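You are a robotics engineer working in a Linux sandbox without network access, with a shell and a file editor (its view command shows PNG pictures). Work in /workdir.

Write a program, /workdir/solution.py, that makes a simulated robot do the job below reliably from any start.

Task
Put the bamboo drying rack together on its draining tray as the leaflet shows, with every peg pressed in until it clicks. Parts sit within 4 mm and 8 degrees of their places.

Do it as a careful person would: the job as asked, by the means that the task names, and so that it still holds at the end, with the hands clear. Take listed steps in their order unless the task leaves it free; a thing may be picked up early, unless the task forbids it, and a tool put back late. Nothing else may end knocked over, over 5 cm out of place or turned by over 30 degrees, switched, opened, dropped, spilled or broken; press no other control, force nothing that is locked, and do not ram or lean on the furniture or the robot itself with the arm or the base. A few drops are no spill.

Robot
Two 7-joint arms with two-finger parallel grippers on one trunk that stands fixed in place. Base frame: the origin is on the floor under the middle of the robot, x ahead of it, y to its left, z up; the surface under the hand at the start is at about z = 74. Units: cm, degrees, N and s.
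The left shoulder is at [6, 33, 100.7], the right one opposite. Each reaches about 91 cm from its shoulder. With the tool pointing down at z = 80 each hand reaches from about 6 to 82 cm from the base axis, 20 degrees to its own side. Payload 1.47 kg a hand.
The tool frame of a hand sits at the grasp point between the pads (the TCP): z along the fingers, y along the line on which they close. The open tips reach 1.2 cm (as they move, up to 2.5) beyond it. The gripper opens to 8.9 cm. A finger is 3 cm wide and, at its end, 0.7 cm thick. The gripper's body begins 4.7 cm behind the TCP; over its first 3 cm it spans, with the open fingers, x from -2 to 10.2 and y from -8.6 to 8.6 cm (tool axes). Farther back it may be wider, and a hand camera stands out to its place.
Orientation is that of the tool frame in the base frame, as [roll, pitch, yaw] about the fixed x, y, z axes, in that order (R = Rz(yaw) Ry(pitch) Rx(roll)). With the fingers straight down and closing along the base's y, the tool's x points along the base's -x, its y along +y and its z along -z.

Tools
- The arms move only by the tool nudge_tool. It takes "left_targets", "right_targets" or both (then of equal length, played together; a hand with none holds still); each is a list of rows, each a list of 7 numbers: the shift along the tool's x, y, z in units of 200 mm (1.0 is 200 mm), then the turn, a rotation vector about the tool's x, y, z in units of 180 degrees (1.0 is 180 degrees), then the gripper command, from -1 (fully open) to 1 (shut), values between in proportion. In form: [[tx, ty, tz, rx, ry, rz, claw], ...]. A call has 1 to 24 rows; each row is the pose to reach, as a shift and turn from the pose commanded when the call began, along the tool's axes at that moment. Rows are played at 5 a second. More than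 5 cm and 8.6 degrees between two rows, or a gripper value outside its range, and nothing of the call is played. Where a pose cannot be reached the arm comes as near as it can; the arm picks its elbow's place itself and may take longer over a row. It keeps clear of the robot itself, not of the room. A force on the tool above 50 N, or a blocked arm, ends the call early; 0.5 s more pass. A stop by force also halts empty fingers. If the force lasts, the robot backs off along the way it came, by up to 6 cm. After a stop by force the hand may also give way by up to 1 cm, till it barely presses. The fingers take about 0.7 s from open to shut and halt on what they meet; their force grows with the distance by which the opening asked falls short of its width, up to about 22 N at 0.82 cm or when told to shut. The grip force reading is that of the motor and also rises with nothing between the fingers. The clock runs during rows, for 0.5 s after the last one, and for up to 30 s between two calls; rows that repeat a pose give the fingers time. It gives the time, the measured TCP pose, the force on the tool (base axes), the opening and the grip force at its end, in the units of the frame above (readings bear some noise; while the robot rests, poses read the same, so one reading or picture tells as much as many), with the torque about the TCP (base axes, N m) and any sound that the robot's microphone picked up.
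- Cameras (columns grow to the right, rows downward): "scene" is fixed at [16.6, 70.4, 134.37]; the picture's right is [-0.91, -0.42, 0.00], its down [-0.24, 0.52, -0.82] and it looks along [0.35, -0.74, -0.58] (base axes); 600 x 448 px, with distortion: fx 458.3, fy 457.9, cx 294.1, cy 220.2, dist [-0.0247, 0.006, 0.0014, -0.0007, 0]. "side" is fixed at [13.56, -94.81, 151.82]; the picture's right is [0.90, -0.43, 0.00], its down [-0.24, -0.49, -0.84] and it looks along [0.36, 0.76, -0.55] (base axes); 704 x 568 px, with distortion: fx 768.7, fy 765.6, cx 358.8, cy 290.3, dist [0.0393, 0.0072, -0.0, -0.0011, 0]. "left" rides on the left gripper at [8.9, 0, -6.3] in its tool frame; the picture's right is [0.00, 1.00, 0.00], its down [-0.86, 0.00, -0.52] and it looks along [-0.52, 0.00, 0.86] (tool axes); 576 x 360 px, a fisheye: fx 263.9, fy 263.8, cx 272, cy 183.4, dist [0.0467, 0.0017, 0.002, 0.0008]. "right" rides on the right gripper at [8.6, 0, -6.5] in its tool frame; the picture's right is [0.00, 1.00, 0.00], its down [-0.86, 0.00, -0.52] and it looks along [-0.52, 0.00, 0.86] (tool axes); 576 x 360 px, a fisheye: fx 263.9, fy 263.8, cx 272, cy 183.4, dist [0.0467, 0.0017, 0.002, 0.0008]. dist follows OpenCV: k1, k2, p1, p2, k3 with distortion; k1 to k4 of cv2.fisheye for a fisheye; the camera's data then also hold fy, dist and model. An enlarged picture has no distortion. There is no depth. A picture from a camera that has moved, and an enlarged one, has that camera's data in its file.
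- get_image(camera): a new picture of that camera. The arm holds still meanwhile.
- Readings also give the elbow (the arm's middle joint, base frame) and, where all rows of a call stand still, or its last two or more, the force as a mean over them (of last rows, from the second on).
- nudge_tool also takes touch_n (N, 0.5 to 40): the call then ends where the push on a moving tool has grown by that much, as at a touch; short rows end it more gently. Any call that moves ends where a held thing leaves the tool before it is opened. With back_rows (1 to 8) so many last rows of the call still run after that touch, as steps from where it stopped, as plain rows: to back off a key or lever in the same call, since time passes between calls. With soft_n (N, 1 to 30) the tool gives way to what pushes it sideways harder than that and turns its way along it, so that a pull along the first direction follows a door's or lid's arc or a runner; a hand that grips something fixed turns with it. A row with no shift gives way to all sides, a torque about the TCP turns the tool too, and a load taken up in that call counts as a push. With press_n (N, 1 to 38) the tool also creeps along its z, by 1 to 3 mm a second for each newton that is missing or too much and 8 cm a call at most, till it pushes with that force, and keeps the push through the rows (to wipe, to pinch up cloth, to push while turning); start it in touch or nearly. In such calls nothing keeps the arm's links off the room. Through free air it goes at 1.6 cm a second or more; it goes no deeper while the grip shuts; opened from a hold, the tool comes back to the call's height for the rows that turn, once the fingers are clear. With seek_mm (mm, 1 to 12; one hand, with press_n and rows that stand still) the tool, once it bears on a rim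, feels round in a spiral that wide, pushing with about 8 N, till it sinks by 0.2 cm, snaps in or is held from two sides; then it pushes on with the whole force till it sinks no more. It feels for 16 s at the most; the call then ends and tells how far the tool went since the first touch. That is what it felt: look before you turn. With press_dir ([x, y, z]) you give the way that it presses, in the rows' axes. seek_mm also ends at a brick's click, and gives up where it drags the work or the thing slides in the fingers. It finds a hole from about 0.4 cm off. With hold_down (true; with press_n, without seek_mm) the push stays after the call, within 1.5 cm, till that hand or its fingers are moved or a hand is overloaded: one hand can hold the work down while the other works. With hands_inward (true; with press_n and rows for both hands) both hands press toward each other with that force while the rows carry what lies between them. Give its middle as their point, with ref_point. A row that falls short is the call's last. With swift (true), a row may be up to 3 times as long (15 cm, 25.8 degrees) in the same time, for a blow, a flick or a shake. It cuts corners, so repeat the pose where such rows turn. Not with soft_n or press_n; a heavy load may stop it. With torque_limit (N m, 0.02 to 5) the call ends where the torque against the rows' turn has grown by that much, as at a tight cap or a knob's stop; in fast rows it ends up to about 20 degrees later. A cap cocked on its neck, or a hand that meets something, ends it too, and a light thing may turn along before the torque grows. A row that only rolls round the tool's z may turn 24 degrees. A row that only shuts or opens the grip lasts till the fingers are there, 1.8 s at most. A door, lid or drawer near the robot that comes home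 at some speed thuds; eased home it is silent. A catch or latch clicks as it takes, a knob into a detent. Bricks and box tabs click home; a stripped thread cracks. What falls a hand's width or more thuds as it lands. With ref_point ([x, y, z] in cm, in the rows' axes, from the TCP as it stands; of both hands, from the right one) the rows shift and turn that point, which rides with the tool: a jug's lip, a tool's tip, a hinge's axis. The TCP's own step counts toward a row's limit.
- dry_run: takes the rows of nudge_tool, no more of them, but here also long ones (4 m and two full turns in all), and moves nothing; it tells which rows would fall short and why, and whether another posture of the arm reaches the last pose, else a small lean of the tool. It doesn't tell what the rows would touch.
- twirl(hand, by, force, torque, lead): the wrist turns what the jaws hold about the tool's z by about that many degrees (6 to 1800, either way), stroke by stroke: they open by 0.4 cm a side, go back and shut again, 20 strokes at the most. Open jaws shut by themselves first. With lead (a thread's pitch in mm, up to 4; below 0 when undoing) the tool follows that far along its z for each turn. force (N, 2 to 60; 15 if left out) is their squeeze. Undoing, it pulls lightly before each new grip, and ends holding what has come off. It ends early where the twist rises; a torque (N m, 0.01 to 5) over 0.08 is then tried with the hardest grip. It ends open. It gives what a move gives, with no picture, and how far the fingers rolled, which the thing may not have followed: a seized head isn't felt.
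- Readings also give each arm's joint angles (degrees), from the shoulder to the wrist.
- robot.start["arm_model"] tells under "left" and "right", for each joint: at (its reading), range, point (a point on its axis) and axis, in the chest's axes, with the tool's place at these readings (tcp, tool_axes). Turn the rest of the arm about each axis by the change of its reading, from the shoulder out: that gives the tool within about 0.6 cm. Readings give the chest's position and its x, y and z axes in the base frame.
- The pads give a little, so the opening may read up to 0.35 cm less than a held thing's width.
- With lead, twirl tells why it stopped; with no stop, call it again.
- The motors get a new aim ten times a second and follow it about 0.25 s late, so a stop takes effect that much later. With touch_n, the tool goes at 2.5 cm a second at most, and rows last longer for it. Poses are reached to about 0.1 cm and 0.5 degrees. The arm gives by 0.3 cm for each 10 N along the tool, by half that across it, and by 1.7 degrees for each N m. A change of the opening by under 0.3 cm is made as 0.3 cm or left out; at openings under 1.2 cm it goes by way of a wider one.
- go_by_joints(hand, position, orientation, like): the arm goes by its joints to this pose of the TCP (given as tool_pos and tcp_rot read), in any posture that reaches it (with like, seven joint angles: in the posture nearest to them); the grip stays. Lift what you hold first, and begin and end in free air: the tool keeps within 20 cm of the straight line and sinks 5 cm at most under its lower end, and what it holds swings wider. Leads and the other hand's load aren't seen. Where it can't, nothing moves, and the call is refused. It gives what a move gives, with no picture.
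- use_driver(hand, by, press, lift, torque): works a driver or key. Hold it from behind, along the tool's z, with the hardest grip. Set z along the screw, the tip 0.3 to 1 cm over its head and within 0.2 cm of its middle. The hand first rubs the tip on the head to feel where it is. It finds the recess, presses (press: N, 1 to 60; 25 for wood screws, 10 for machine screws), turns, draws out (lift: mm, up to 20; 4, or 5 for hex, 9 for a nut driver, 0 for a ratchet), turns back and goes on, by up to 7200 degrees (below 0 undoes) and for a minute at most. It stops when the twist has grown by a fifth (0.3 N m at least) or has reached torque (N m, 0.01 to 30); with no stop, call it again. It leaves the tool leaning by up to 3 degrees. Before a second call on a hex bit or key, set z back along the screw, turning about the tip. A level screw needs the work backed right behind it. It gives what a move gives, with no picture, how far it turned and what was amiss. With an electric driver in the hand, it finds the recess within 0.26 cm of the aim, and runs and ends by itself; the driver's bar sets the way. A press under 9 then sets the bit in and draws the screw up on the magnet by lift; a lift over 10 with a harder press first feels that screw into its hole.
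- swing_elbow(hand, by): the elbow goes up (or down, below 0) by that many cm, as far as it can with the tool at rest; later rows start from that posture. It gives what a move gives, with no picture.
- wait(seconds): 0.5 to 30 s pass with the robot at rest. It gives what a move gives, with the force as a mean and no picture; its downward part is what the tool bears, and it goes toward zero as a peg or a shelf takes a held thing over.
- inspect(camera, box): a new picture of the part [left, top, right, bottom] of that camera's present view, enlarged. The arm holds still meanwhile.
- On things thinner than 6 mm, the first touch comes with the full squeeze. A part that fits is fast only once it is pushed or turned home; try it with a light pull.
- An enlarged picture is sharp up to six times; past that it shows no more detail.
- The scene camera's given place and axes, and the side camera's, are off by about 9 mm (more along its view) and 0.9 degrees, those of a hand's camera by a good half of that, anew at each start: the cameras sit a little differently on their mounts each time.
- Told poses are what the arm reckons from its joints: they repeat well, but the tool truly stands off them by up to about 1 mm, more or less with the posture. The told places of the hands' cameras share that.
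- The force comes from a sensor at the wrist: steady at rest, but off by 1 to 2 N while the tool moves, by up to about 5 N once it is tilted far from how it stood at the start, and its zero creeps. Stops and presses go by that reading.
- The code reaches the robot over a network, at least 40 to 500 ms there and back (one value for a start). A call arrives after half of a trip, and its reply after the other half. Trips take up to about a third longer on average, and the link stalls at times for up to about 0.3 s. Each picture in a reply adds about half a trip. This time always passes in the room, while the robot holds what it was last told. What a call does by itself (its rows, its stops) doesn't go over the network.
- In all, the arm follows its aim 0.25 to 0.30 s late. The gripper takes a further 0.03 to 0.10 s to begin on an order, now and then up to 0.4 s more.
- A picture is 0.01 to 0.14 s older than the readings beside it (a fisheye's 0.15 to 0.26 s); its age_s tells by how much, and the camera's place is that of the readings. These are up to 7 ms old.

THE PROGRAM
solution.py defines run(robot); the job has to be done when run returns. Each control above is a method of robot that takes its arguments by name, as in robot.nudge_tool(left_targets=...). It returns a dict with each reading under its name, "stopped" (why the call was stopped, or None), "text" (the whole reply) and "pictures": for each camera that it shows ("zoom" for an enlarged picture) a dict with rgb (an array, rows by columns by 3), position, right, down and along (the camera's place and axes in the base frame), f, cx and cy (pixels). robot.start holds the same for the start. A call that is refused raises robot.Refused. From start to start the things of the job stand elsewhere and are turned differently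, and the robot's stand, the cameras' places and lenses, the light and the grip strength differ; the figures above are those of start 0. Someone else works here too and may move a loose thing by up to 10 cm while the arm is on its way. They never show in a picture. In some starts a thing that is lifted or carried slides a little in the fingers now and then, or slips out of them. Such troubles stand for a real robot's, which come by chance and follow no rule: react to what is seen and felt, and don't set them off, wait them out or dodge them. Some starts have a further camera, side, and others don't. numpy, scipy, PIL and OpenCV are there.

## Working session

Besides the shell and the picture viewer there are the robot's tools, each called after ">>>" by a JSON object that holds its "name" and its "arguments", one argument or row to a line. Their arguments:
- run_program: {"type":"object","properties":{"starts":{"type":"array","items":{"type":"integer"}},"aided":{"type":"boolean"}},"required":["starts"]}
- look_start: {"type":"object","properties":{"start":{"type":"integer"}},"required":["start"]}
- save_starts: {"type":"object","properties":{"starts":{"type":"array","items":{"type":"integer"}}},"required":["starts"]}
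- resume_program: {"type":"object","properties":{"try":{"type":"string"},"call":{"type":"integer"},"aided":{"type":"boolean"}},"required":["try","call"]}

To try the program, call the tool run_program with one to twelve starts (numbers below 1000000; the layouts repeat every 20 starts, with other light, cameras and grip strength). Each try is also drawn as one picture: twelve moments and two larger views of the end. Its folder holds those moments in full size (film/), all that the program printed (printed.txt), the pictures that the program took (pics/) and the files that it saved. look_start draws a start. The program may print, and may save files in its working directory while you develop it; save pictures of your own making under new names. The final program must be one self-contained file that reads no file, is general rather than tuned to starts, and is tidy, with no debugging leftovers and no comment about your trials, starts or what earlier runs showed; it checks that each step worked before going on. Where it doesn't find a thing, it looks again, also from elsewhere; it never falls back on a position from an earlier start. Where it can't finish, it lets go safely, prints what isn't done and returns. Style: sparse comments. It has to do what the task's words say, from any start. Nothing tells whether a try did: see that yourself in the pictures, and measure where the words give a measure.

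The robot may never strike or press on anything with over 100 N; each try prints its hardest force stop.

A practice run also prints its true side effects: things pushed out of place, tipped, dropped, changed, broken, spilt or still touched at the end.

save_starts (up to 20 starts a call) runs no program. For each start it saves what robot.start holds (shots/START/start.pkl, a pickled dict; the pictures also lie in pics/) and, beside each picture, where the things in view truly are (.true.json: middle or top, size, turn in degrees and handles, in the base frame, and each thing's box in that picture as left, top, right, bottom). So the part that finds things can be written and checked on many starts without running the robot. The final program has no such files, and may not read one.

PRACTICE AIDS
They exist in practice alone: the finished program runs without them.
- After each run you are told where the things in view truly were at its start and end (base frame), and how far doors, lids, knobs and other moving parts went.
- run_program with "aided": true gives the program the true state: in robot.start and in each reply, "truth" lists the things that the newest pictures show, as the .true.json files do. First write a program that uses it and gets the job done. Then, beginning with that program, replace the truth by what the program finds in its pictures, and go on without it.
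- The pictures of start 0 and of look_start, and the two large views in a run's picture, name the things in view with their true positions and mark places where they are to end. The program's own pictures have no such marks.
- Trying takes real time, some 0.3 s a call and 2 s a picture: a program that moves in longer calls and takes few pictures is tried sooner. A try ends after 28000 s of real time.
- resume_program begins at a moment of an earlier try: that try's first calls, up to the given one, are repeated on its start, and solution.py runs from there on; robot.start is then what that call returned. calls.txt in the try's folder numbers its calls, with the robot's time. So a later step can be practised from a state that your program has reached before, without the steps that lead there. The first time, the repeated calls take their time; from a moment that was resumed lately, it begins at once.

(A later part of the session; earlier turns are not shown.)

```bash
cd /workdir; cat dev/e_plan.py
```

```text
# ---------------------------------------------------------------- planning

def distance_to(points, pose, boxes):
    """The least distance, up to 3 cm, from the points to the boxes; below 0 if one is inside."""
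    local = apply(inv(pose), points)
    local = local[((local > boxes[:, 0].min(0) - 3) & (local < boxes[:, 1].max(0) + 3)).all(1)]
    least = 3.0
    for lo, hi in boxes:
        d = np.maximum(lo - local, local - hi)
        d = d[d.max(1) < least]
        if len(d):
            least = min(least, (np.linalg.norm(np.maximum(d, 0), axis=1) + np.minimum(d.max(1), 0)).min())
    return least


def lowest(pose, boxes):
    return (boxes * pose[2, :3]).min(1).sum(1).min() + pose[2, 3]


def skins(things, but=None):
    """Points on the things; those of the leaflet stand a little before it."""
    return np.vstack([apply(t.pose, t.shape.skin + 1.5 * UP * (t.shape is LEAFLET)) for t in things if t is not but])


def overlap(a, b):
    points = a.shape.core if a.shape.round else np.vstack([a.shape.core, a.shape.skin])
    return distance_to(apply(a.pose, points), b.pose, b.shape.boxes) < -0.2


def clearance(points, tool, opening):
    boxes = hand_boxes(opening)
    return min(distance_to(points, tool, boxes), lowest(tool, boxes) - TABLE + 0.2)


def backed_off(tool, by):
    return tool @ frame((0, 0, -by))


def face_turn(shape, face):
    """A thing's faces are counted in quarter turns from its top; this frame has z out of that face."""
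    return frame(rotvec=(0, 90 * face, 0) if shape.round else (90 * face, 0, 0))


class Grasp:
    """The tool's pose in a thing's frame, with the face that the hand comes from."""

    def __init__(self, tool, face, width, cost=0.0):
        self.tool, self.face, self.width, self.cost = tool, face, width, cost


LEANS = (0, 10, 20, 28, 35, -10)  # above 0 the camera's side goes up
PEG_GRIP = 3.2  # how far the fingertips reach down a peg or the cup


@functools.cache
def grasps_of(shape, face):
    turn = face_turn(shape, face)
    _, hy, hz = np.abs(turn[:3, :3].T @ shape.size) / 2
    grasps = []
    for lean in LEANS:
        slant = np.sin(np.radians(lean))
        if shape.round and face != 1:
            spots = [((-1.2 * slant, 0, hz - PEG_GRIP), 0, 0)]
        else:
            z = max(0.3 - hz, -1.0) + 1.55 * abs(slant)
            if shape.round:
                along = [2.1]
            elif face % 2:
                along = [4.4, -4.4, 6.5, -6.5]
            else:
                along = [k * x for x in (0, 1.5, 3, 5, 7, 9) for k in {1, -1 if x else 1} if x < 4 or shape is RAIL]
            spots = [((x, 0, z), heading, (x / 4) ** 2) for x in along for heading in (0, 180)]
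        for tips, heading, cost in spots:
            tool = turn @ flat(*tips, heading) @ frame(rotvec=(0, lean, 0)) @ DOWN_TOOL
            cost += (lean / 22) ** 2 + (lean < 0) * (lean / 12) ** 2
            grasps.append(Grasp(backed_off(tool, tip_reach(2 * hy)), face, 2 * hy, cost))
    return sorted(grasps, key=lambda grasp: grasp.cost)


def spins(pose, step=12):
    return [(pose @ flat(0, 0, 0, yaw), 0) for yaw in range(0, 360, step)]


def rolled(poses, axis, step, count):
    """The poses, also rolled a little about an axis, at a cost."""
    return [(pose @ frame(rotvec=np.multiply(axis, k * step)), cost + (3 * k / count) ** 2)
            for pose, cost in poses for k in range(-count, count + 1)]


def pick_poses(thing, face):
    """Poses that the hand may take the thing to have: the closing fingers square it."""
    if not thing.shape.round:
        return rolled([(thing.pose, 0)], (1, 0, 0), *((2, 2) if thing.shape is SHELF else (4, 3)))
    if face == 1:
        return rolled([(facing(thing.pose, thing.place + 1e3 * UP), 0)], UP, 6, 3)
    return spins(thing.pose)


def place_poses(shape, goal):
    """Poses that are as good as the goal, or nearly."""
    if shape.round:
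        return spins(goal)
    return rolled(spins(goal, shape.period), (1, 0, 0), 2.5 if shape is RAIL else 1.5, 2)


def strain(arm, tools):
    """How awkward these poses are for the arm; infinite where it can't take them."""
    spare, twist = np.array([arm.reach(tool) for tool in tools]).T
    spare, twist = spare.min(), np.abs(twist).max()
    if spare < 0.3 or twist > 164:
        return np.inf
    x, y, _ = tools[0][:3, 3]
    across = -arm.sign * y - 0.5 * (x - 35)
    excess = [(5 - spare) / 1.8, (1.2 - spare) * 5, (twist - 70) / 60, (twist - 152) / 3, across / 5]
    return np.sum(np.maximum(excess, 0) ** 2)


class Hold:
    """A hand on a thing that has this pose, and how far the fingers may open there."""

    def __init__(self, arm, grasp, pose, opening, cost):
        self.arm, self.grasp, self.pose, self.opening, self.cost = arm, grasp, pose, opening, cost

    @property
    def tool(self):
        return self.pose @ self.grasp.tool


def best_hold(arm, grasp, poses, points, limit=60):
    """The cheapest hold, below the limit, on a thing at one of these poses."""
    ranked = []
    for pose, cost in poses:
        tool = pose @ grasp.tool
        ranked.append((cost + strain(arm, [tool, raised(tool, 6), backed_off(tool, 7)]), len(ranked), pose))
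    best = None
    for cost, _, pose in sorted(ranked):
        if cost >= limit:
            break
        tool = pose @ grasp.tool
        for spread, penalty in ((1.5, 0), (0.8, 0.7)):
            opening = grasp.width + spread
            # A rolled hand stays higher, so that its lower finger clears the table.
            rise = max(0, TABLE + 0.25 - lowest(tool, finger_boxes(opening)))
            room = min(clearance(points, backed_off(raised(tool, rise), back), opening) for back in (0, 3))
            total = cost + penalty + 4 * rise + 8 * max(0, 0.45 - room)
            if room > 0.08 and rise < 0.6 and total < limit:
                best, limit = Hold(arm, grasp, raised(pose, rise), opening, total), total
            if room > 0.4:
                break
    return best


def plan_pick(arms, thing, goals, things, limit):
    """The best hold to take the thing by: one that serves at a goal too, or else one to hand it over from."""
    points, best = skins(things, thing), None
    for face in range(3 if thing.shape.round else 4):
        poses = pick_poses(thing, face)
        tilt = min(angle_between((pose @ face_turn(thing.shape, face))[:3, 2], UP) for pose, cost in poses if not cost)
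        for grasp, arm in itertools.product(grasps_of(thing.shape, face), arms if tilt < 60 else ()):
            cost = grasp.cost + (tilt / 25) ** 2 + 5 * min(face, 4 - face) + thing.failures[arm]
            pick = cost < limit and best_hold(arm, grasp, poses, points, limit - cost)
            if pick and face == 0:
                place = best_hold(arm, grasp, goals, points, limit - cost - pick.cost)
                pick, cost = (pick, cost + place.cost) if place else (None, cost)
            if pick:
                pick.cost = limit = pick.cost + cost
                best = pick
    return best


def plan_poke(arms, point, points):
    """The best tool pose that has the tips of the shut fingers at the point, with its arm."""
    holds = []
    for arm, lean in itertools.product(arms, LEANS[:4]):
        tool = backed_off(frame(rotvec=(0, lean, 0)) @ DOWN_TOOL, tip_reach(0))
        poses = [(pose, (lean / 12) ** 2) for pose, _ in spins(frame(point))]
        holds.append(best_hold(arm, Grasp(tool, 0, 0), poses, points))
    if not any(holds):
        raise Trouble("no hand reaches there")
    return min(filter(None, holds), key=lambda hold: hold.cost)


def plan_handover(giver, taker, face, goals, things, spot):
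    """Where the giver is to hold its load over the spot, and the other hand's hold on that face of it."""
    thing, best, limit = giver.load, None, 80
    points, hand = skins(things, thing), Hand(giver.width)
    for grasp in grasps_of(thing.shape, face):
        if grasp.cost >= limit:
            break
        place = face or best_hold(taker, grasp, goals, points)
        base = grasp.cost + (0 if face else place.cost if place else 30)
        opening = grasp.width + 2
        for offset, _ in spins(thing.offset, 90 if thing.shape.round else 360):
            giving = inv(offset)
            room = min(distance_to(apply(giving, hand.skin), backed_off(grasp.tool, back), hand_boxes(opening))
                       for back in (0, 3))
            for yaw in (0, 25, -25, 50, -50) if room > 0.1 else ():
                # The hands form a V, each leaning to its own side.
                a, b = giving[:3, 2], grasp.tool[:3, 2]
                turn = Rotation.align_vectors([-UP, (0, -giver.sign, 0)], unit([a + b, a - b]))[0]
                pose = flat(*spot, TABLE + 5, yaw) @ frame(rotvec=turn.as_rotvec(degrees=True))
                cost = base + 3 * max(0, 1.2 - room) + (yaw / 40) ** 2 + sum(
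                    strain(arm, [pose @ tool, backed_off(pose @ tool, 8)]) for arm, tool in ((giver, giving), (taker, grasp.tool)))
                if cost >= limit:
                    continue
                while min(distance_to(points, pose, thing.shape.boxes), clearance(points, pose @ giving, OPEN),
                          clearance(points, pose @ grasp.tool, OPEN)) < 1.5:
                    pose, cost = raised(pose, 1), cost + 0.1
                if cost < limit:
                    best, limit = (pose @ giving, Hold(taker, grasp, pose, opening, cost)), cost
    return best


# ---------------------------------------------------------------- the scene

KIT = {RAIL: 2, SLAT: 4, SHELF: 1, PEG: 8, CUP: 1}
PEG_FOOT = TABLE + 0.9  # where the pegs stand in their block
NONE = (0, 1)  # no span to try along an axis
NEAR = 32  # how far from the camera things are followed


class Slot:
    """A place in the rack, in the tray's frame, with how deep the part goes in and the slots that it rests on."""

    def __init__(self, name, shape, pose, depth, bearers=()):
        self.name, self.shape, self.pose, self.depth, self.bearers = name, shape, pose, depth, bearers
        self.thing = None
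        self.tries = 0


def leaflet_slots():
    """The slots in the order of the leaflet."""
    rails = [Slot(f"{name} rail", RAIL, flat(0, y, FLOOR + 1.6), 1.15) for name, y in (("far", RAIL_Y), ("near", -RAIL_Y))]
    slats = [Slot(f"slat {i + 1}", SLAT, flat(x, 0, FLOOR + 2.8, 90), 1.4, rails) for i, x in enumerate(NOTCH_X)]
    shelf = Slot("cup shelf", SHELF, flat(SHELF_X, 0, FLOOR + 2.6, 90), 1.4, rails)
    pegs = [Slot(f"{name} peg of {slat.name}", PEG, flat(x, y, FLOOR + 3.8 - TENON + PEG.size[2] / 2), TENON, [slat])
            for slat, x in zip(slats, NOTCH_X) for name, y in (("far", HOLE_X), ("near", -HOLE_X))]
    cup = Slot("cup", CUP, flat(SHELF_X, 0, FLOOR + CUP.size[2] / 2), 3.4, [shelf])
    return rails + slats + [shelf] + pegs + [cup]


def levelled(pose, like):
    """The pose's place and heading on the table, with the height and tilt of the other pose."""
    out = frame(rotvec=UP * rotvec_of(pose @ inv(like))) @ like
    out[:3, 3] = *pose[:2, 3], like[2, 3]
    return out


def laid_flat(shape, pose):
    """The pose brought exactly to rest on the table, if it nearly is."""
    pose = facing(pose, pose[:3, 3] + 1e3 * UP) if shape.round else pose
    k = np.abs(pose[2, :3]).argmax()
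    turn = swing(pose[:3, k] * np.sign(pose[2, k]), UP)
    z = TABLE + shape.size[k] / 2
    if np.linalg.norm(turn) > 5 or abs(pose[2, 3] - z) > 0.3:
        return pose
    out = frame(rotvec=turn) @ pose
    out[:3, 3] = *pose[:2, 3], z
    return out


def turnabouts(thing):
    """The other ways in which a part could lie and have much the same outline."""
    shape = thing.shape
    if shape.round:
        return [thing.pose @ face_turn(shape, 2)] * bool(abs(thing.pose[2, 2]) < 0.95)
    poses = [thing.pose @ flat(0, 0, 0, yaw) @ face_turn(shape, face)
             for yaw in range(0, shape.period, 180) for face in range(4)]
    return [raised(pose, lowest(thing.pose, shape.boxes) - lowest(pose, shape.boxes)) for pose in poses[1:]]


class Scene:
    """What is known about the things on the table."""

    def __init__(self):
        self.tray = None
        self.obstacles = {}
        self.parts = []
        self.homes = []  # shapes and poses of the parts as they were first found
        self.leads = {}  # by shape: where a part went missing
        self.slots = leaflet_slots()

    def note(self, *args):
        pass

    @property
    def things(self):
        return [self.tray, *self.obstacles.values(), *self.parts]

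    @property
    def seated(self):
        return [slot.thing for slot in self.slots if slot.thing]

    @property
    def loose(self):
        return [thing for thing in self.parts if thing.offset is None and thing not in self.seated]

    def lacking(self, shape):
        return KIT[shape] - sum(thing.shape is shape for thing in self.parts)

    def lose(self, thing):
        self.note('lose', thing.shape.name, thing.place)
        self.parts.remove(thing)
        self.leads[thing.shape] = thing.place

    def trial(self, views, thing, pose, sigma, axes=np.eye(3), reaches=(5, 3, 2, 1.5)):
        """Fits the thing from this pose on: the pictures' support for it, and the pose."""
        trial, others = Thing(thing.shape, pose), [t for t in self.things if t is not thing]
        fit(views, [trial], others, sigma, axes, reaches)
        share, count = support(views, trial, others)
        return share * min(1, count / 25), trial.pose

    def slid(self, views, thing, spans, axes=np.eye(3), origin=None):
        trial = Thing(thing.shape, thing.pose)
        slide_in(views, trial, [t for t in self.things if t is not thing], spans, axes, origin)
        return trial.pose

    # -------- finding

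    def right_way_up(self, views, thing, share):
        """Turns the thing about if the pictures bear that out better."""
        trials = [self.trial(views, thing, pose, RESTING) for pose in turnabouts(thing)]
        best, pose = max(trials, key=lambda pair: pair[0], default=(0, None))
        self.note('turnabout', thing.shape.name, share, best)
        if best > share + 0.03:
            thing.pose = laid_flat(thing.shape, pose)

    def adopt(self, views, shape, poses, sigma, least):
        """Adds the best of these poses that the pictures bear out, as long as such parts are lacking."""
        trials = [Thing(shape, pose) for pose in poses]
        while self.lacking(shape):
            shares = {}
            for trial in trials:
                share, pose = self.trial(views, trial, trial.pose, sigma, reaches=(5, 3, 2, 1.5))
                trial.pose = levelled(pose, trial.pose) if sigma is RESTING else laid_flat(shape, pose)
                if share > least and not any(overlap(trial, other) for other in self.parts):
                    shares[trial] = share
            if not shares:
                return
            best = max(shares, key=shares.get)
            self.right_way_up(views, best, shares[best])
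            self.parts.append(best)
            trials.remove(best)
            self.note('found', shape.name, best.pose, shares[best])

    def find_upright(self, views, shape, area):
        poses = search_upright(views, shape, area, PEG_FOOT if shape is PEG else TABLE, 2 * self.lacking(shape) + 4,
                               self.things)
        self.adopt(views, shape, poses, RESTING, 0.6 if shape.round else 0.78)

    def find_fallen(self, views, shape, area):
        self.adopt(views, shape, search_fallen(views, shape, area, 8, self.things), LOOSE, 0.68)

    def find_tray(self, views, area):
        """Looks for the tray, with whatever sits in it; tells whether it was found."""
        for pose in search_upright(views, TRAY, area, TABLE, 3):
            tray = Thing(TRAY, flat(*pose[:3, 3], yaw_of(pose) % 180 - 180))
            rack = [tray] + [Thing(slot.shape, tray.pose @ slot.pose) for slot in self.slots if slot.thing]
            fit(views, rack, sigma=(1, 1, 1, 2, 2, 5), reaches=(8, 6, 4, 3, 2))
            share, count = support(views, tray, rack)
            self.note('tray', tray.pose, share, count)
            if share > 0.75 and count > 80:
                self.tray = Thing(TRAY, flat(*tray.place[:2], TABLE, yaw_of(tray.pose)))
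                self.anchor()
                return True
        return False

    def find_leaflet(self, views):
        x, y, _ = self.tray.place
        leaflet = Thing(LEAFLET, flat(x + 21, y + 3, TABLE + 0.55, -90) @ frame(rotvec=(60, 0, 0)))
        slide_in(views, leaflet, [], [(9, 0.6), (18, 2), NONE, NONE, NONE, (12, 2)], margin=0.7)
        fit(views, [leaflet], reaches=(8, 6, 4, 3, 2))
        self.obstacles[LEAFLET] = leaflet

    def locate_block(self):
        """The block lies under the pegs, in two rows of four."""
        spots = np.array([t.place[:2] for t in self.loose if t.shape is PEG and t.pose[2, 2] > 0.95])
        if len(spots) == KIT[PEG]:
            x, y = np.linalg.svd(spots - spots.mean(0))[2][0]
            self.obstacles[BLOCK] = Thing(BLOCK, flat(*spots.mean(0), TABLE, np.degrees(np.arctan2(y, x))))

    # -------- following

    def anchor(self):
        self.tray.pose = flat(*self.tray.place[:2], TABLE, yaw_of(self.tray.pose))
        for slot in self.slots:
            if slot.thing:
                slot.thing.pose = self.tray.pose @ slot.pose

    def track_rack(self, views):
        """Fits the tray and all that sits in it as one; tells whether it is still there."""
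        self.anchor()
        rack, before = [self.tray, *self.seated], self.tray.pose
        if sum(support(views, thing, self.things)[1] for thing in rack) < 80:
            return True
        fit(views, rack, self.things, (0.2, 0.2, 0.03, 0.05, 0.05, 0.3), reaches=(8, 5, 3, 2, 1.5))
        shares, counts = np.array([support(views, thing, self.things) for thing in rack]).T
        self.note('observe', Thing(TRAY, before), self.tray, shares @ counts / counts.sum(), int(counts.sum()))
        if shares @ counts > 0.5 * counts.sum():
            return True
        self.tray.pose = before
        self.anchor()
        return False

    def track(self, views, thing):
        """Fits a loose part; gives the pictures' support for it, or None if they don't show enough of it."""
        if support(views, thing, self.things)[1] < 25:
            return None
        sigma = (0.3, 0.3, 0.03, 0.05, 0.05, 1.5)
        share, pose = self.trial(views, thing, thing.pose, sigma)
        if share < 0.75:
            spans = [(1.2, 0.15), (1.2, 0.15), NONE, NONE, NONE, (4, 1)]
            other, second = self.trial(views, thing, self.slid(views, thing, spans), sigma)
            if other > share + 0.1:
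                share, pose = other, second
        self.note('observe', thing, Thing(thing.shape, pose), share, support(views, thing, self.things)[1])
        if share < (0.35 if thing.shape.round else 0.55):
            self.lose(thing)
        else:
            thing.pose = levelled(pose, thing.pose)
        return share

    def track_load(self, view, arm):
        """Finds how the part lies in the fingers; gives the picture's support for that."""
        thing, axes = arm.load, arm.pose[:3, :3]
        share, pose = self.trial([view], thing, thing.pose, (0.08, 0.08, 0.01, 0.2, 0.3, 0.2), axes)
        self.note('held', thing, Thing(thing.shape, pose), share, axes)
        if share < 0.85:
            across, pitch = (NONE, NONE) if thing.shape.round else ((1.5, 0.15), (20, 2))
            start = self.slid([view], thing, [across, NONE, (1.5, 0.1), NONE, pitch, NONE], axes, apply(arm.pose, UP))
            sigma = (0.08, 0.08, 0.3, 0.2, 0.3, 0.2) if thing.shape.round else (0.3, 0.08, 0.3, 0.2, 3, 0.2)
            other, second = self.trial([view], thing, start, sigma, axes)
            self.note('held', thing, Thing(thing.shape, second), other, axes, 'loose')
            if other > max(0.65, share + 0.12):
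                share, pose = other, second
        thing.pose, thing.offset = pose, inv(arm.pose) @ pose
        return share

    def goal(self, slot, view=None):
        """Where the slot's part is to go; a hole is taken from its bearer as this view shows it."""
        pose = self.tray.pose @ slot.pose
        if view and slot.shape.round:
            bearer = slot.bearers[0].thing
            share, seen = self.trial([view], bearer, bearer.pose, (0.1, 0.1, 0.01, 0.02, 0.02, 0.4))
            self.note('observe', bearer, Thing(bearer.shape, seen), share, 0)
            if share > 0.6:
                pose = seen @ inv(bearer.pose) @ pose
        return flat(*pose[:2, 3], TABLE + slot.pose[2, 3], yaw_of(pose))

    def verify(self, views, slot, thing):
        """Puts the part down as seated in the slot if the pictures show that; else it stays loose."""
        place = thing.pose = self.tray.pose @ slot.pose
        axes, sigma = place[:3, :3], (0.2, 0.2, 0.3, 0.3, 1, 0.5)
        share, pose = self.trial(views, thing, place, sigma, axes)
        if share < 0.85:
            spans = [(0.6, 0.2), (0.6, 0.2), (1.4, 0.2), NONE, NONE if thing.shape.round else (7, 1), NONE]
            other, second = self.trial(views, thing, self.slid(views, thing, spans, axes), sigma, axes)
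            if other > share + 0.08:
                share, pose = other, second
        bearings = np.array([(-1, 0, 0), (1, 0, 0)]) * 0.35 * thing.shape.size
        off = apply(pose, bearings) - apply(place, bearings)
        self.note('verify', slot.name, share, off.ravel())
        if share < (0.35 if thing.shape.round else 0.55):
            self.lose(thing)
        elif off[:, 2].max() > 0.25 or np.abs(off[:, :2]).max() > 0.4:
            thing.pose = pose
        else:
            slot.thing = thing
```

```bash
cd /workdir; cat dev/f_job.py; cat dev/dbg.py | head -120
```

```text
# ---------------------------------------------------------------- the job

def around(place, reach):
    return [(c - reach, c + reach) for c in place[:2]]


class Job:
    def __init__(self, robot):
        self.robot = robot
        self.arms = [Arm(robot, "left"), Arm(robot, "right")]
        self.scene = Scene()
        self.busy = None

    def use(self, arm):
        if self.busy not in (None, arm):
            self.busy.park()
        self.busy = arm

    def other(self, arm):
        return self.arms[arm is self.arms[0]]

    def check_load(self, arm):
        if arm.load and arm.width < 0.6:
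            self.scene.lose(arm.load)
            arm.load = None
            raise Trouble("the part slipped out")

    def travel(self, arm, goal):
        """Goes to the goal, only as high as is needed to clear everything on the way."""
        load = arm.load
        points = skins(self.scene.things, load)
        boxes = hand_boxes(arm.width if load else arm.opening)
        level = max(arm.aim[2, 3], goal[2, 3], 0 if load else TABLE + 15)
        for z in np.arange(level, level + 20, 1.5):
            goals = [raised(arm.aim, z - arm.aim[2, 3]), raised(goal, z - goal[2, 3]), goal]
            steps = [step for step in arm.route(goals[:2], 2.0) if step[2, 3] > z - 0.01]
            if all(distance_to(points, step, boxes) > 1.2
                   and not (load and distance_to(points, step @ load.offset, load.shape.boxes) < 1.2) for step in steps):
                break
        goals = [g for g, before in zip(goals, [arm.aim] + goals) if max(gap(g, before)) > 0.01] or [goal]
        arrived = arm.move(*goals, stride=2.5 if load else 4.0)
        self.check_load(arm)
        if not arrived:
            raise Trouble("the arm did not get there")

    # -------- looking

    def look_from(self, arm, eye, target, heading):
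        self.use(arm)
        arm.move(arm.looking(eye, target, heading))
        return arm.look()

    def first_sight(self, arm):
        """A view that shows the tray, before it is known how this hand's camera sits on its mount."""
        for x, y, heading in ((46, 14, 25), (54, 4, 60), (50, -4, 25), (52, 22, 90)):
            arm.camera.gains = None
            view = self.look_from(arm, (x, y * arm.sign, TABLE + 35), (x + 10, (y - 4) * arm.sign, TABLE),
                                  heading * arm.sign)
            if self.scene.find_tray([view], ((40, 86), (-24, 24))):
                return view
        raise Trouble("the tray is not to be seen")

    def calibrate(self, arm):
        """Looks at the tray from all sides and learns from it how the camera sits on the hand."""
        views = [self.first_sight(arm)]
        tray = self.scene.tray
        for eye, target, heading in (((-4, 3, 34), (-4, 15, 0), 95), ((2, 10, 32), (-2, 10, 0), 165),
                                     ((-6, 29, 32), (-4, 11, 0), 255)):
            fit(views, [tray], camera=arm.camera, reaches=(12, 9, 6, 4, 3, 2))
            eye, target = tray.place + np.array([eye, target]) * (1, arm.sign, 1)
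            views.append(self.look_from(arm, eye, target, heading * arm.sign))
        fit(views, [tray], camera=arm.camera, reaches=(12, 9, 6, 4, 3, 2, 1.5, 1.5))
        return views

    def survey(self):
        scene = self.scene
        for arm in self.arms:
            arm.park()
        right, left = (self.calibrate(arm) for arm in self.arms[::-1])
        scene.find_leaflet(left + right)
        x, y, _ = scene.tray.place
        sides = [(left, ((x - 30, x + 26), (y - 20, y + 42))), (right, ((x - 30, x + 26), (y - 42, y + 20)))]
        for shape in (PEG, CUP, SHELF, RAIL, SLAT):
            for views, area in sides[::-1] if shape.round else sides:
                if scene.lacking(shape):
                    scene.find_upright(views, shape, area)
            if scene.lacking(shape):
                scene.leads[shape] = scene.tray.place
        scene.homes = [Thing(thing.shape, thing.pose) for thing in scene.parts]
        scene.locate_block()

    def observe(self, arm, earlier=()):
        """Takes a picture and brings the things near the hand up to date."""
        scene, view = self.scene, arm.look()
        self.check_load(arm)
        views = [*earlier, view]
        if np.linalg.norm(scene.tray.place - view.eye) < NEAR and not scene.track_rack(views):
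            scene.leads[TRAY] = scene.tray.place
        view.shares = {thing: scene.track(views, thing) for thing in scene.loose
                       if np.linalg.norm(thing.place - view.eye) < NEAR}
        if arm.load:
            view.shares[arm.load] = scene.track_load(view, arm)
        return view

    def views_of(self, target):
        """Gives a growing list of views of the target from several sides, all by one hand."""
        target = np.array([*target[:2], TABLE])
        arm = min(self.arms, key=lambda a: np.linalg.norm(a.shoulder - target) - 6 * (a is self.busy))
        points, views = skins(self.scene.things), []
        back = unit((arm.shoulder - target) * (1, 1, 0))
        for heading in np.degrees(np.arctan2(back[1], back[0])) + np.array([0, 110, -110, 55, -55]):
            side = flat(0, 0, 0, heading)[:3, 0]
            tools = [arm.looking(target + 25 * UP - 7 * side + pull * back, target + 7 * side, heading)
                     for pull in range(0, 25, 5)]
            tools = [tool for tool in tools if strain(arm, [tool]) < 5 and clearance(points, tool, OPEN) > 2.5]
            if tools and len(views) < 4:
                self.use(arm)
                arm.opening = OPEN
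                with contextlib.suppress(Trouble):
                    self.travel(arm, tools[0])
                views.append(self.observe(arm, views))
                if len(views) > 1:
                    yield views

    def seek(self, shape, target):
        """Looks for what is lacking of this shape near the target; tells whether all of it was found."""
        scene, area = self.scene, around(target, 17)
        for views in self.views_of(target):
            if shape is TRAY:
                if scene.track_rack(views) or scene.find_tray(views, area):
                    return True
                continue
            scene.find_upright(views, shape, area)
            if scene.lacking(shape) and shape.bamboo:
                scene.find_fallen(views, shape, area)
            if not scene.lacking(shape):
                return True
        return False

    def recover(self):
        """Looks for the things that are not where they were: there first, then all over the table."""
        scene = self.scene
        for _ in range(len(KIT) + 1):
            if not scene.leads:
                break
            shape = TRAY if TRAY in scene.leads else next(iter(scene.leads))
            elsewhere = [scene.tray.place + (x, y, 0) for x in (-12, 10) for y in (-26, 0, 26)]
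            lead = scene.leads[shape]
            targets = [lead] + sorted(elsewhere, key=lambda place: np.linalg.norm(place - lead))
            if not any(self.seek(shape, target) for target in targets) and shape is TRAY:
                raise Trouble("the tray is not to be seen")
            scene.leads.pop(shape)
        scene.locate_block()

    # -------- taking and leaving

    def take(self, thing, hold):
        """Closes the hand on the part, after a near look at it."""
        scene, arm, before = self.scene, hold.arm, thing.pose
        arm.opening = OPEN
        self.travel(arm, backed_off(hold.tool, 8))
        view = self.observe(arm)
        if thing.offset is not None:
            share, thing.pose = scene.trial([view], thing, before, (0.3, 0.3, 0.3, 1, 1, 1), reaches=(12, 8, 5, 3, 2, 1.5))
            scene.note('observe', Thing(thing.shape, before), thing, share, 0)
        elif thing.shape is PEG and view.shares.get(thing) and thing in scene.parts:
            scene.right_way_up([view], thing, view.shares[thing])
        distance, angle = gap(thing.pose, before)
        if thing not in scene.parts or distance > 1 or angle > 8:
            raise Trouble("the part is not where it was")
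        tool = thing.pose @ inv(before) @ hold.tool
        arm.opening = hold.opening
        if arm.feel(backed_off(tool, 4), tool, force=6, stride=0.5) and gap(arm.pose, tool)[0] > 0.3:
            raise Trouble("the fingers met something")
        arm.grip(0)
        if abs(arm.width - hold.grasp.width) > 0.4:
            arm.grip(hold.opening)
            raise Trouble("the fingers did not close on the part")
        # The pads centre the part and square it; along them it stays where it was.
        offset = inv(hold.grasp.tool)
        offset[[0, 2], 3] = apply(inv(arm.pose), thing.place)[[0, 2]]
        return offset

    def pick(self, thing, hold):
        arm = hold.arm
        self.use(arm)
        thing.failures[arm] += 3
        thing.offset, arm.load = self.take(thing, hold), thing
        self.origin = thing.pose
        if self.observe(arm).shares[thing] < 0.3:
            self.release(arm, hold.opening)
            self.scene.lose(thing)
            raise Trouble("the part is not in the fingers as it should be")
        thing.failures[arm] -= 3

    def release(self, arm, opening, back=8):
        thing, arm.load = arm.load, None
        arm.grip(opening)
        arm.move(backed_off(arm.aim, 4), stride=2)
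        arm.opening = OPEN
        arm.move(backed_off(arm.aim, back - 4), stride=1.5)
        thing.offset = None

    def hand_over(self, giver, face, goals):
        """Passes the part to the other hand, which takes it from that face."""
        scene, taker, thing = self.scene, self.other(giver), giver.load
        x, y, _ = scene.tray.place
        plan = plan_handover(giver, taker, face, goals, scene.things, (x - 16, y / 2))
        if plan is None:
            raise Trouble("the part can't be handed over")
        tool, hold = plan
        variant = inv(tool @ thing.offset) @ hold.pose
        self.travel(giver, tool)
        self.observe(giver)
        thing.pose = hold.pose = thing.pose @ variant
        scene.obstacles[Hand] = Thing(Hand(giver.width), giver.pose)
        try:
            offset = self.take(thing, hold)
        except Trouble:
            taker.grip(hold.opening)
            taker.move(backed_off(taker.aim, 8))
            taker.park()
            raise
        finally:
            del scene.obstacles[Hand]
        self.release(giver, giver.width + 2)
        giver.park()
        thing.offset, taker.load, self.busy = offset, thing, taker
        self.observe(taker)
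        return taker

    def hold_at(self, arm, poses):
        """The best way for the loaded hand to bring its part to one of these poses."""
        grasp = Grasp(inv(arm.load.offset), 0, arm.width + 0.1)
        return best_hold(arm, grasp, poses, skins(self.scene.things, arm.load))

    def set_down(self, arm):
        """Puts the part where one like it lay, or else lowers it where it is."""
        scene, thing = self.scene, arm.load
        spots = [Thing(thing.shape, self.origin)] + [home for home in scene.homes if home.shape is thing.shape]
        free = [spot.pose for spot in spots if not any(overlap(spot, t) for t in scene.things if t is not thing)]
        hold = self.hold_at(arm, [variant for pose in free for variant in place_poses(thing.shape, pose)])
        tool = raised(arm.aim, TABLE - lowest(thing.pose, thing.shape.boxes))
        if hold:
            self.travel(arm, raised(hold.tool, 2.5))
            tool = hold.tool
        arm.feel(raised(tool, -0.3), force=4, stride=0.3)
        self.check_load(arm)
        self.release(arm, hold.opening if hold else arm.width + 1)
        thing.pose = laid_flat(thing.shape, thing.pose)
        self.observe(arm)

    # -------- seating

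    def seat_bar(self, arm, tool, depth):
        """Lowers a bar into its place, rubbing it to and fro where it lands on an edge."""
        axis, last, part = 0, np.inf, tool @ arm.load.offset
        for span in (0.4, 0.4, 0.45, 0.6, 0.6, None):
            touched = arm.feel(raised(tool, -0.4), force=5, stride=0.15)
            self.check_load(arm)
            short = arm.pose[2, 3] - tool[2, 3]
            self.scene.note('short', short, touched)
            if short < 0.12 or short > depth + 0.5 or span is None:
                return touched and short < 0.12
            axis, last = int(short > 0.6) if short < last - 0.15 else 1 - axis, short
            sweep = span * np.sin(np.linspace(0, 2 * np.pi, 21))
            arm.play([shifted(tool, step * part[:3, axis] + (short - 0.3) * UP) for step in sweep], touch_n=15)

    def find_hole(self, arm, tool, depth):
        """Lowers a peg or the cup, feeling round for the hole if it lands on the rim; tells whether it is in."""
        arm.feel(raised(tool, -0.4), force=4, stride=0.12 * (1 + depth))
        self.check_load(arm)
        self.scene.note('short', arm.pose[2, 3] - tool[2, 3])
        if arm.pose[2, 3] - tool[2, 3] > depth - 0.2:
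            arm.play([arm.aim] * 4, press_n=9, seek_mm=4, press_dir=(-arm.aim[2, :3]).tolist())
            self.check_load(arm)
            self.scene.note('short', arm.pose[2, 3] - tool[2, 3], arm.pose[:2, 3] - tool[:2, 3])
        return arm.pose[2, 3] - tool[2, 3] < depth - 0.2

    def press(self, arm, travel):
        """Presses down till the peg clicks."""
        for _ in range(round(travel / 0.6)):
            if arm.clicked or arm.force[2] > 28:
                break
            arm.play([raised(arm.aim, -dz) for dz in (0.2, 0.4, 0.6, 0.6)])
        self.scene.note('pressed', arm.clicked, arm.force)
        arm.move(arm.pose)

    def seat(self, arm, tool, slot):
        if not slot.shape.round:
            return self.seat_bar(arm, tool, slot.depth)
        arm.clicked = False
        inside = self.find_hole(arm, tool, slot.depth)
        if slot.shape is PEG:
            self.press(arm, 3.0 if inside else 1.8)
            return inside or arm.clicked
        if inside and arm.pose[2, 3] - tool[2, 3] > 0.15:
            arm.feel(raised(shifted(arm.aim, (tool[2, 3] - arm.aim[2, 3]) * UP), -0.4), force=5, stride=0.3)
        return arm.pose[2, 3] - tool[2, 3] < 0.3

    def press_top(self, arm, peg):
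        """Presses a peg that stands in its hole home with the shut fingertips."""
        tool = plan_poke([arm], apply(peg.pose, UP * PEG.size[2] / 2), skins(self.scene.things, peg)).tool
        arm.grip(0)
        self.travel(arm, raised(tool, 2.5))
        arm.feel(raised(tool, -0.5), force=5, stride=0.25)
        self.press(arm, 3.0)
        arm.move(raised(arm.aim, 2))
        arm.opening = OPEN
        arm.move(backed_off(arm.aim, 3), stride=1)

    def place(self, arm, slot):
        scene, thing = self.scene, arm.load
        hover = slot.depth + (7 if thing.shape is RAIL else 1.8)
        for _ in range(4):
            goal = scene.goal(slot)
            hold = self.hold_at(arm, place_poses(thing.shape, goal))
            if hold is None:
                raise Trouble("this hand can't bring the part to its place")
            self.travel(arm, raised(hold.tool, hover))
            view = self.observe(arm)
            if TRAY in scene.leads:
                raise Trouble("the tray is not where it was")
            tool = scene.goal(slot, view) @ inv(goal) @ hold.pose @ inv(thing.offset)
            distance, angle = gap(tool, hold.tool)
            if distance > 1 or angle > 4:
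                continue
            arm.move(raised(tool, slot.depth + 0.4), stride=2)
            if self.seat(arm, tool, slot):
                break
            arm.move(raised(arm.pose, slot.depth + 1), stride=1)
        else:
            raise Trouble("the part does not go in")
        self.release(arm, hold.opening, 12 if thing.shape is RAIL else 8)
        if thing.shape is PEG and not arm.clicked:
            self.press_top(arm, thing)
        view = arm.look()
        scene.track_rack([view])
        scene.verify([view], slot, thing)
        if not slot.thing:
            raise Trouble("the part does not sit right")

    def draw_nearer(self, shelf):
        """Hooks the shut fingers into the hole of a shelf that lies too far out, and draws it toward the robot."""
        hold = plan_poke(self.arms, shelf.place, skins(self.scene.things, shelf))
        arm, before = hold.arm, shelf.place
        self.use(arm)
        arm.opening = OPEN
        self.travel(arm, backed_off(hold.tool, 8))
        if not self.observe(arm).shares.get(shelf) or shelf not in self.scene.parts:
            raise Trouble("the shelf is not where it was")
        tool = shifted(hold.tool, shelf.place - before)
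        pull = unit((arm.shoulder - shelf.place) * (1, 1, 0))
        arm.grip(0)
        if arm.feel(backed_off(tool, 3), tool, force=6, stride=0.5):
            raise Trouble("the fingers met something")
        arm.feel(shifted(tool, 6 * pull), force=8, stride=0.5)
        shelf.pose = shifted(shelf.pose, arm.pose[:3, 3] - tool[:3, 3] - 0.5 * pull)
        shelf.pose[2, 3] = before[2]
        arm.move(backed_off(shifted(arm.aim, -0.3 * pull), 4), stride=1)
        arm.opening = OPEN
        arm.move(backed_off(arm.aim, 4), stride=1.5)
        self.observe(arm)

    def choose(self, slot, goals):
        """The part that is best taken for the slot, and the hold on it; one that lies in the slot comes first."""
        scene, best = self.scene, None
        parts = [thing for thing in scene.loose if thing.shape is slot.shape]
        blocking = [thing for thing in parts if overlap(thing, Thing(slot.shape, goals[0][0]))]
        for thing in sorted(blocking or parts, key=lambda thing: -thing.pose[2, 2]):
            hold = plan_pick(self.arms, thing, goals, scene.things, best[1].cost if best else 60)
            best = (thing, hold) if hold else best
        if best is None:
            if scene.lacking(slot.shape):
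                scene.leads[slot.shape] = scene.tray.place
            raise Trouble("no part for it can be reached")
        return best

    def fill(self, slot):
        self.recover()
        goals = place_poses(slot.shape, self.scene.goal(slot))
        for thing in self.scene.loose if slot.shape is SHELF else ():
            far = min(np.linalg.norm((arm.shoulder - thing.place)[:2]) for arm in self.arms) > 70
            if thing.shape is SHELF and far and not plan_pick(self.arms, thing, goals, self.scene.things, 8):
                self.draw_nearer(thing)
                self.recover()
        thing, hold = self.choose(slot, goals)
        self.pick(thing, hold)
        arm = hold.arm
        for face in {0: (), 1: (0,), 2: (1, 0), 3: (0,)}[hold.grasp.face]:
            arm = self.hand_over(arm, face, goals)
        self.place(arm, slot)

    def withdraw(self):
        """After a step that failed: the hand is emptied and drawn back."""
        arm = self.busy
        for _ in range(2):
            with contextlib.suppress(Trouble):
                if arm.load:
                    self.set_down(arm)
        if arm.load:
            self.release(arm, arm.width + 1)
        height = arm.aim[2, 3] - TABLE
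        if height < 14:
            arm.move(backed_off(arm.aim, min(6, 14 - height)), stride=2)

    def assemble(self):
        while True:
            ready = [slot for slot in self.scene.slots
                     if not slot.thing and slot.tries < 7 and all(bearer.thing for bearer in slot.bearers)]
            if not ready:
                return
            ready[0].tries += 1
            try:
                self.fill(ready[0])
            except Trouble:
                self.withdraw()


def run(robot):
    job = Job(robot)
    try:
        job.survey()
        job.assemble()
    except (Trouble, robot.Refused) as trouble:
        print("Stopped:", trouble)
    job.use(None)
    undone = [slot.name for slot in job.scene.slots if not slot.thing]
    print("Not done: " + ", ".join(undone) if undone else "The rack is assembled.")
import pickle, os, sys, time, glob, json
os.environ['OPENBLAS_NUM_THREADS']='1'
for f in sorted(glob.glob('/workdir/dev/[a-'+os.environ.get('UPTO','f')+']_*.py')): exec(compile(open(f).read(),f,'exec'))
np.set_printoptions(precision=3,suppress=True,linewidth=200)
def draw(view,things,scale=2,fingers=False,gain=1.0,text=None):
    im=cv2.resize(np.clip(view.lens['rgb'][:,:,::-1]*float(gain),0,255).astype(np.uint8),None,fx=scale,fy=scale,interpolation=cv2.INTER_CUBIC)
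    for t in things:
        P,N,ch,off,w=match_edges(view,t,things,2)
        for uv,o,ww in zip(view.project(P),off,w):
            cv2.circle(im,tuple(int(round(((a+.5)*scale-.5)*8)) for a in uv),8,(0,255,0) if ww>.2 and abs(o)<1.2 else (0,0,255),-1,cv2.LINE_AA,3)
    if fingers:
        for lo,hi in view.fingers:
            for ax in range(3):
                for a,b in itertools.product((0,1),(0,1)):
                    P=np.zeros((12,3)); o=[i for i in range(3) if i!=ax]; P[:,ax]=np.linspace(lo[ax],hi[ax],12); P[:,o[0]]=(lo,hi)[a][o[0]]; P[:,o[1]]=(lo,hi)[b][o[1]]
                    cv2.polylines(im,[((view.project(apply(view.tool,P))+.5)*scale).astype(np.int32)],False,(255,0,255),1)
    if text: cv2.putText(im,text,(8,22),0,.7,(255,255,0),2)
    return im
def sheet(ims,cols,name='/workdir/tmp/a.png'):
    ims=list(ims)
    while len(ims)%cols: ims.append(ims[0]*0)
    cv2.imwrite(name,np.vstack([np.hstack(ims[i:i+cols]) for i in range(0,len(ims),cols)]))
def xyy(t): return np.r_[t.place,yaw_of(t.pose)].round(2)
def truth(s):
    out={}
    for f in glob.glob(f'/workdir/shots/{s%20}/pics/*.true.json'):
        for t in json.load(open(f))['things']: out[(t['name'],tuple(t['centre']))]=t
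    res=[]
    for t in out.values():
        sh={'notched rail':RAIL,'drilled slat':SLAT,'cup shelf':SHELF,'chopstick cup':CUP,'bamboo peg':PEG}.get(t['name'])
        if sh is None: continue
        z={RAIL:75.6,SLAT:75,SHELF:74.8,CUP:79,PEG:79.15}[sh]
        res.append(Thing(sh,flat(*t['centre'][:2],z,t['yaw']+(90 if sh in (SLAT,SHELF) else 0))))
    return res
def load_survey(path):
    log=pickle.load(open(path,'rb'))['log']; out={}
    for side in ('left','right'):
        cam=Camera(); V=[View(p,cam,T,w) for sd,T,p,w in log if sd==side]; cam.table=V[0].learn_colours(); out[side]=V
    return out
def err(T): return np.r_[T[:3,3],rotvec_of(T)].round(2)
def calibrated(path):
    S=load_survey(path)
    for side,V in S.items():
        cam=V[0].camera
        t=Thing(TRAY,search(V[:1],TRAY,np.eye(4),(45,82,-18,18),1)[0]); 
        fit(V[:1],[t],sigma=np.array([1,1,1,2,2,5]),reaches=(8,6,4,3,2))
        x,y=t.place[:2]; t.pose=flat(x,y,74,yaw_of(t.pose))
        for k in (1,2,3,4): fit(V[:k],[t],camera=cam,reaches=(12,9,6,4,3,2))
        fit(V,[t],camera=cam,reaches=(2,1.5,1.5))
        for v in V: v.mask_fingers()
    return S,t
def nearest(tr,t):
    c=[x for x in tr if x.shape is t.shape]
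    if not c: return None
    b=min(c,key=lambda x:np.linalg.norm(x.place-t.place))
    per=t.shape.period
    return np.r_[t.place-b.place,0 if t.shape.round else (yaw_of(t.pose)-yaw_of(b.pose)+per/2)%per-per/2].round(2)
class Zoom(View):
    def project(self,points):
        pose,lens=self.pose,self.lens; d=(points-pose[:3,3])@pose[:3,:3]
        return np.stack([lens['cx']+lens['f']*d[...,0]/np.maximum(d[...,2],.1),lens['cy']+lens['f']*d[...,1]/np.maximum(d[...,2],.1)],-1)

def ortho(V,z=74,x=(28,100),y=(-50,50),k=5):
    X,Y=np.meshgrid(np.arange(x[1],x[0],-1/k),np.arange(y[1],y[0],-1/k),indexing='ij'); P=np.dstack([X,Y,0*X+z]); out=[]
    for v in V:
        uv=v.project(P); im=sample(np.float32(v.lens['rgb'][:,:,::-1]),uv); im[sample(v.clear,uv)<.99]=np.nan; out.append(im)
    import warnings
    with warnings.catch_warnings():
        warnings.simplefilter('ignore'); im=np.nan_to_num(np.nanmedian(out,0)).astype(np.uint8)
    for a in range(-50,110,10):
        if x[0]<a<x[1]: cv2.putText(im,str(a),(0,int((x[1]-a)*k)),0,.35,(255,255,0),1); im[int((x[1]-a)*k),::4]=(255,255,0)
        if y[0]<a<y[1]: cv2.putText(im,str(a),(int((y[1]-a)*k),10),0,.35,(255,255,0),1); im[::4,int((y[1]-a)*k)]=(255,255,0)
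    return im
class FakeRobot:
    def __init__(self,k): self.start=pickle.load(open(f'/workdir/shots/{k%20}/start.pkl','rb'))
def nominal_slots(tray):
    T=tray.pose
    S=[(RAIL,T@flat(0,y,FLOOR+1.6)) for y in (6,-6)]+[(SLAT,T@flat(x,0,FLOOR+2.8,90)) for x in NOTCH_X]+[(SHELF,T@flat(SHELF_X,0,FLOOR+2.6,90))]
    S+=[(PEG,T@flat(x,y,FLOOR+3.8+3.25)) for x in NOTCH_X for y in (3,-3)]+[(CUP,T@flat(SHELF_X,0,FLOOR+5))]
    return S
def describe(p):
    o=[]
    for P in (p.pick,p.place):
        T=P@p.grasp.tool; o.append('(%.1f %d ln%d)'%(*p.arm.reach(T),angle_between(T[:3,2],-UP)))
    return f"{p.thing.shape.name[:5]} {p.arm.side[0]} c{p.cost:.1f} x{apply(p.grasp.tool,(0,0,2.4))[0]:.0f} "+''.join(o)+f" o{p.pick_opening-p.grasp.width:.1f}/{p.place_opening-p.grasp.width:.1f}"
SHAPES={s.name:s for s in (TRAY,RAIL,SLAT,SHELF,PEG,CUP,LEAFLET,BLOCK)}
_looks={}
def look(run,i):
    if run not in _looks: _looks[run]=pickle.load(open(f'/workdir/runs/{run}/looks.pkl','rb'))
    l=_looks[run][i]; pic=dict(l['pic']); pic['rgb']=cv2.imdecode(pic['rgb'],1)
    c=Camera(); c.error=l['error']; c.gains=l.get('gains')
    if c.gains is None:
        f=[x for x in _looks[run] if x['side']==l['side']][0]; p=dict(f['pic']); p['rgb']=cv2.imdecode(p['rgb'],1); c0=Camera(); View(p,c0,f['tool'],f['width']); c.gains=c0.gains
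    ts=[]
    for n,p,pl in l['things']: t=Thing(SHAPES[n],p.copy()); t.placed=pl; ts.append(t)
    return View(pic,c,l['tool'],l['width']),ts
def crop(im,scale,box): return im[box[1]*scale:box[3]*scale,box[0]*scale:box[2]*scale]

def survey_views(run):
    V=[look(run,i)[0] for i in range(8)]; L=_looks[run]
    for v,l in zip(V,L): v.camera.error=[x for x in L[8:]+L[3:4]+L[7:8] if x['side']==l['side']][0]['error']
    return V
```

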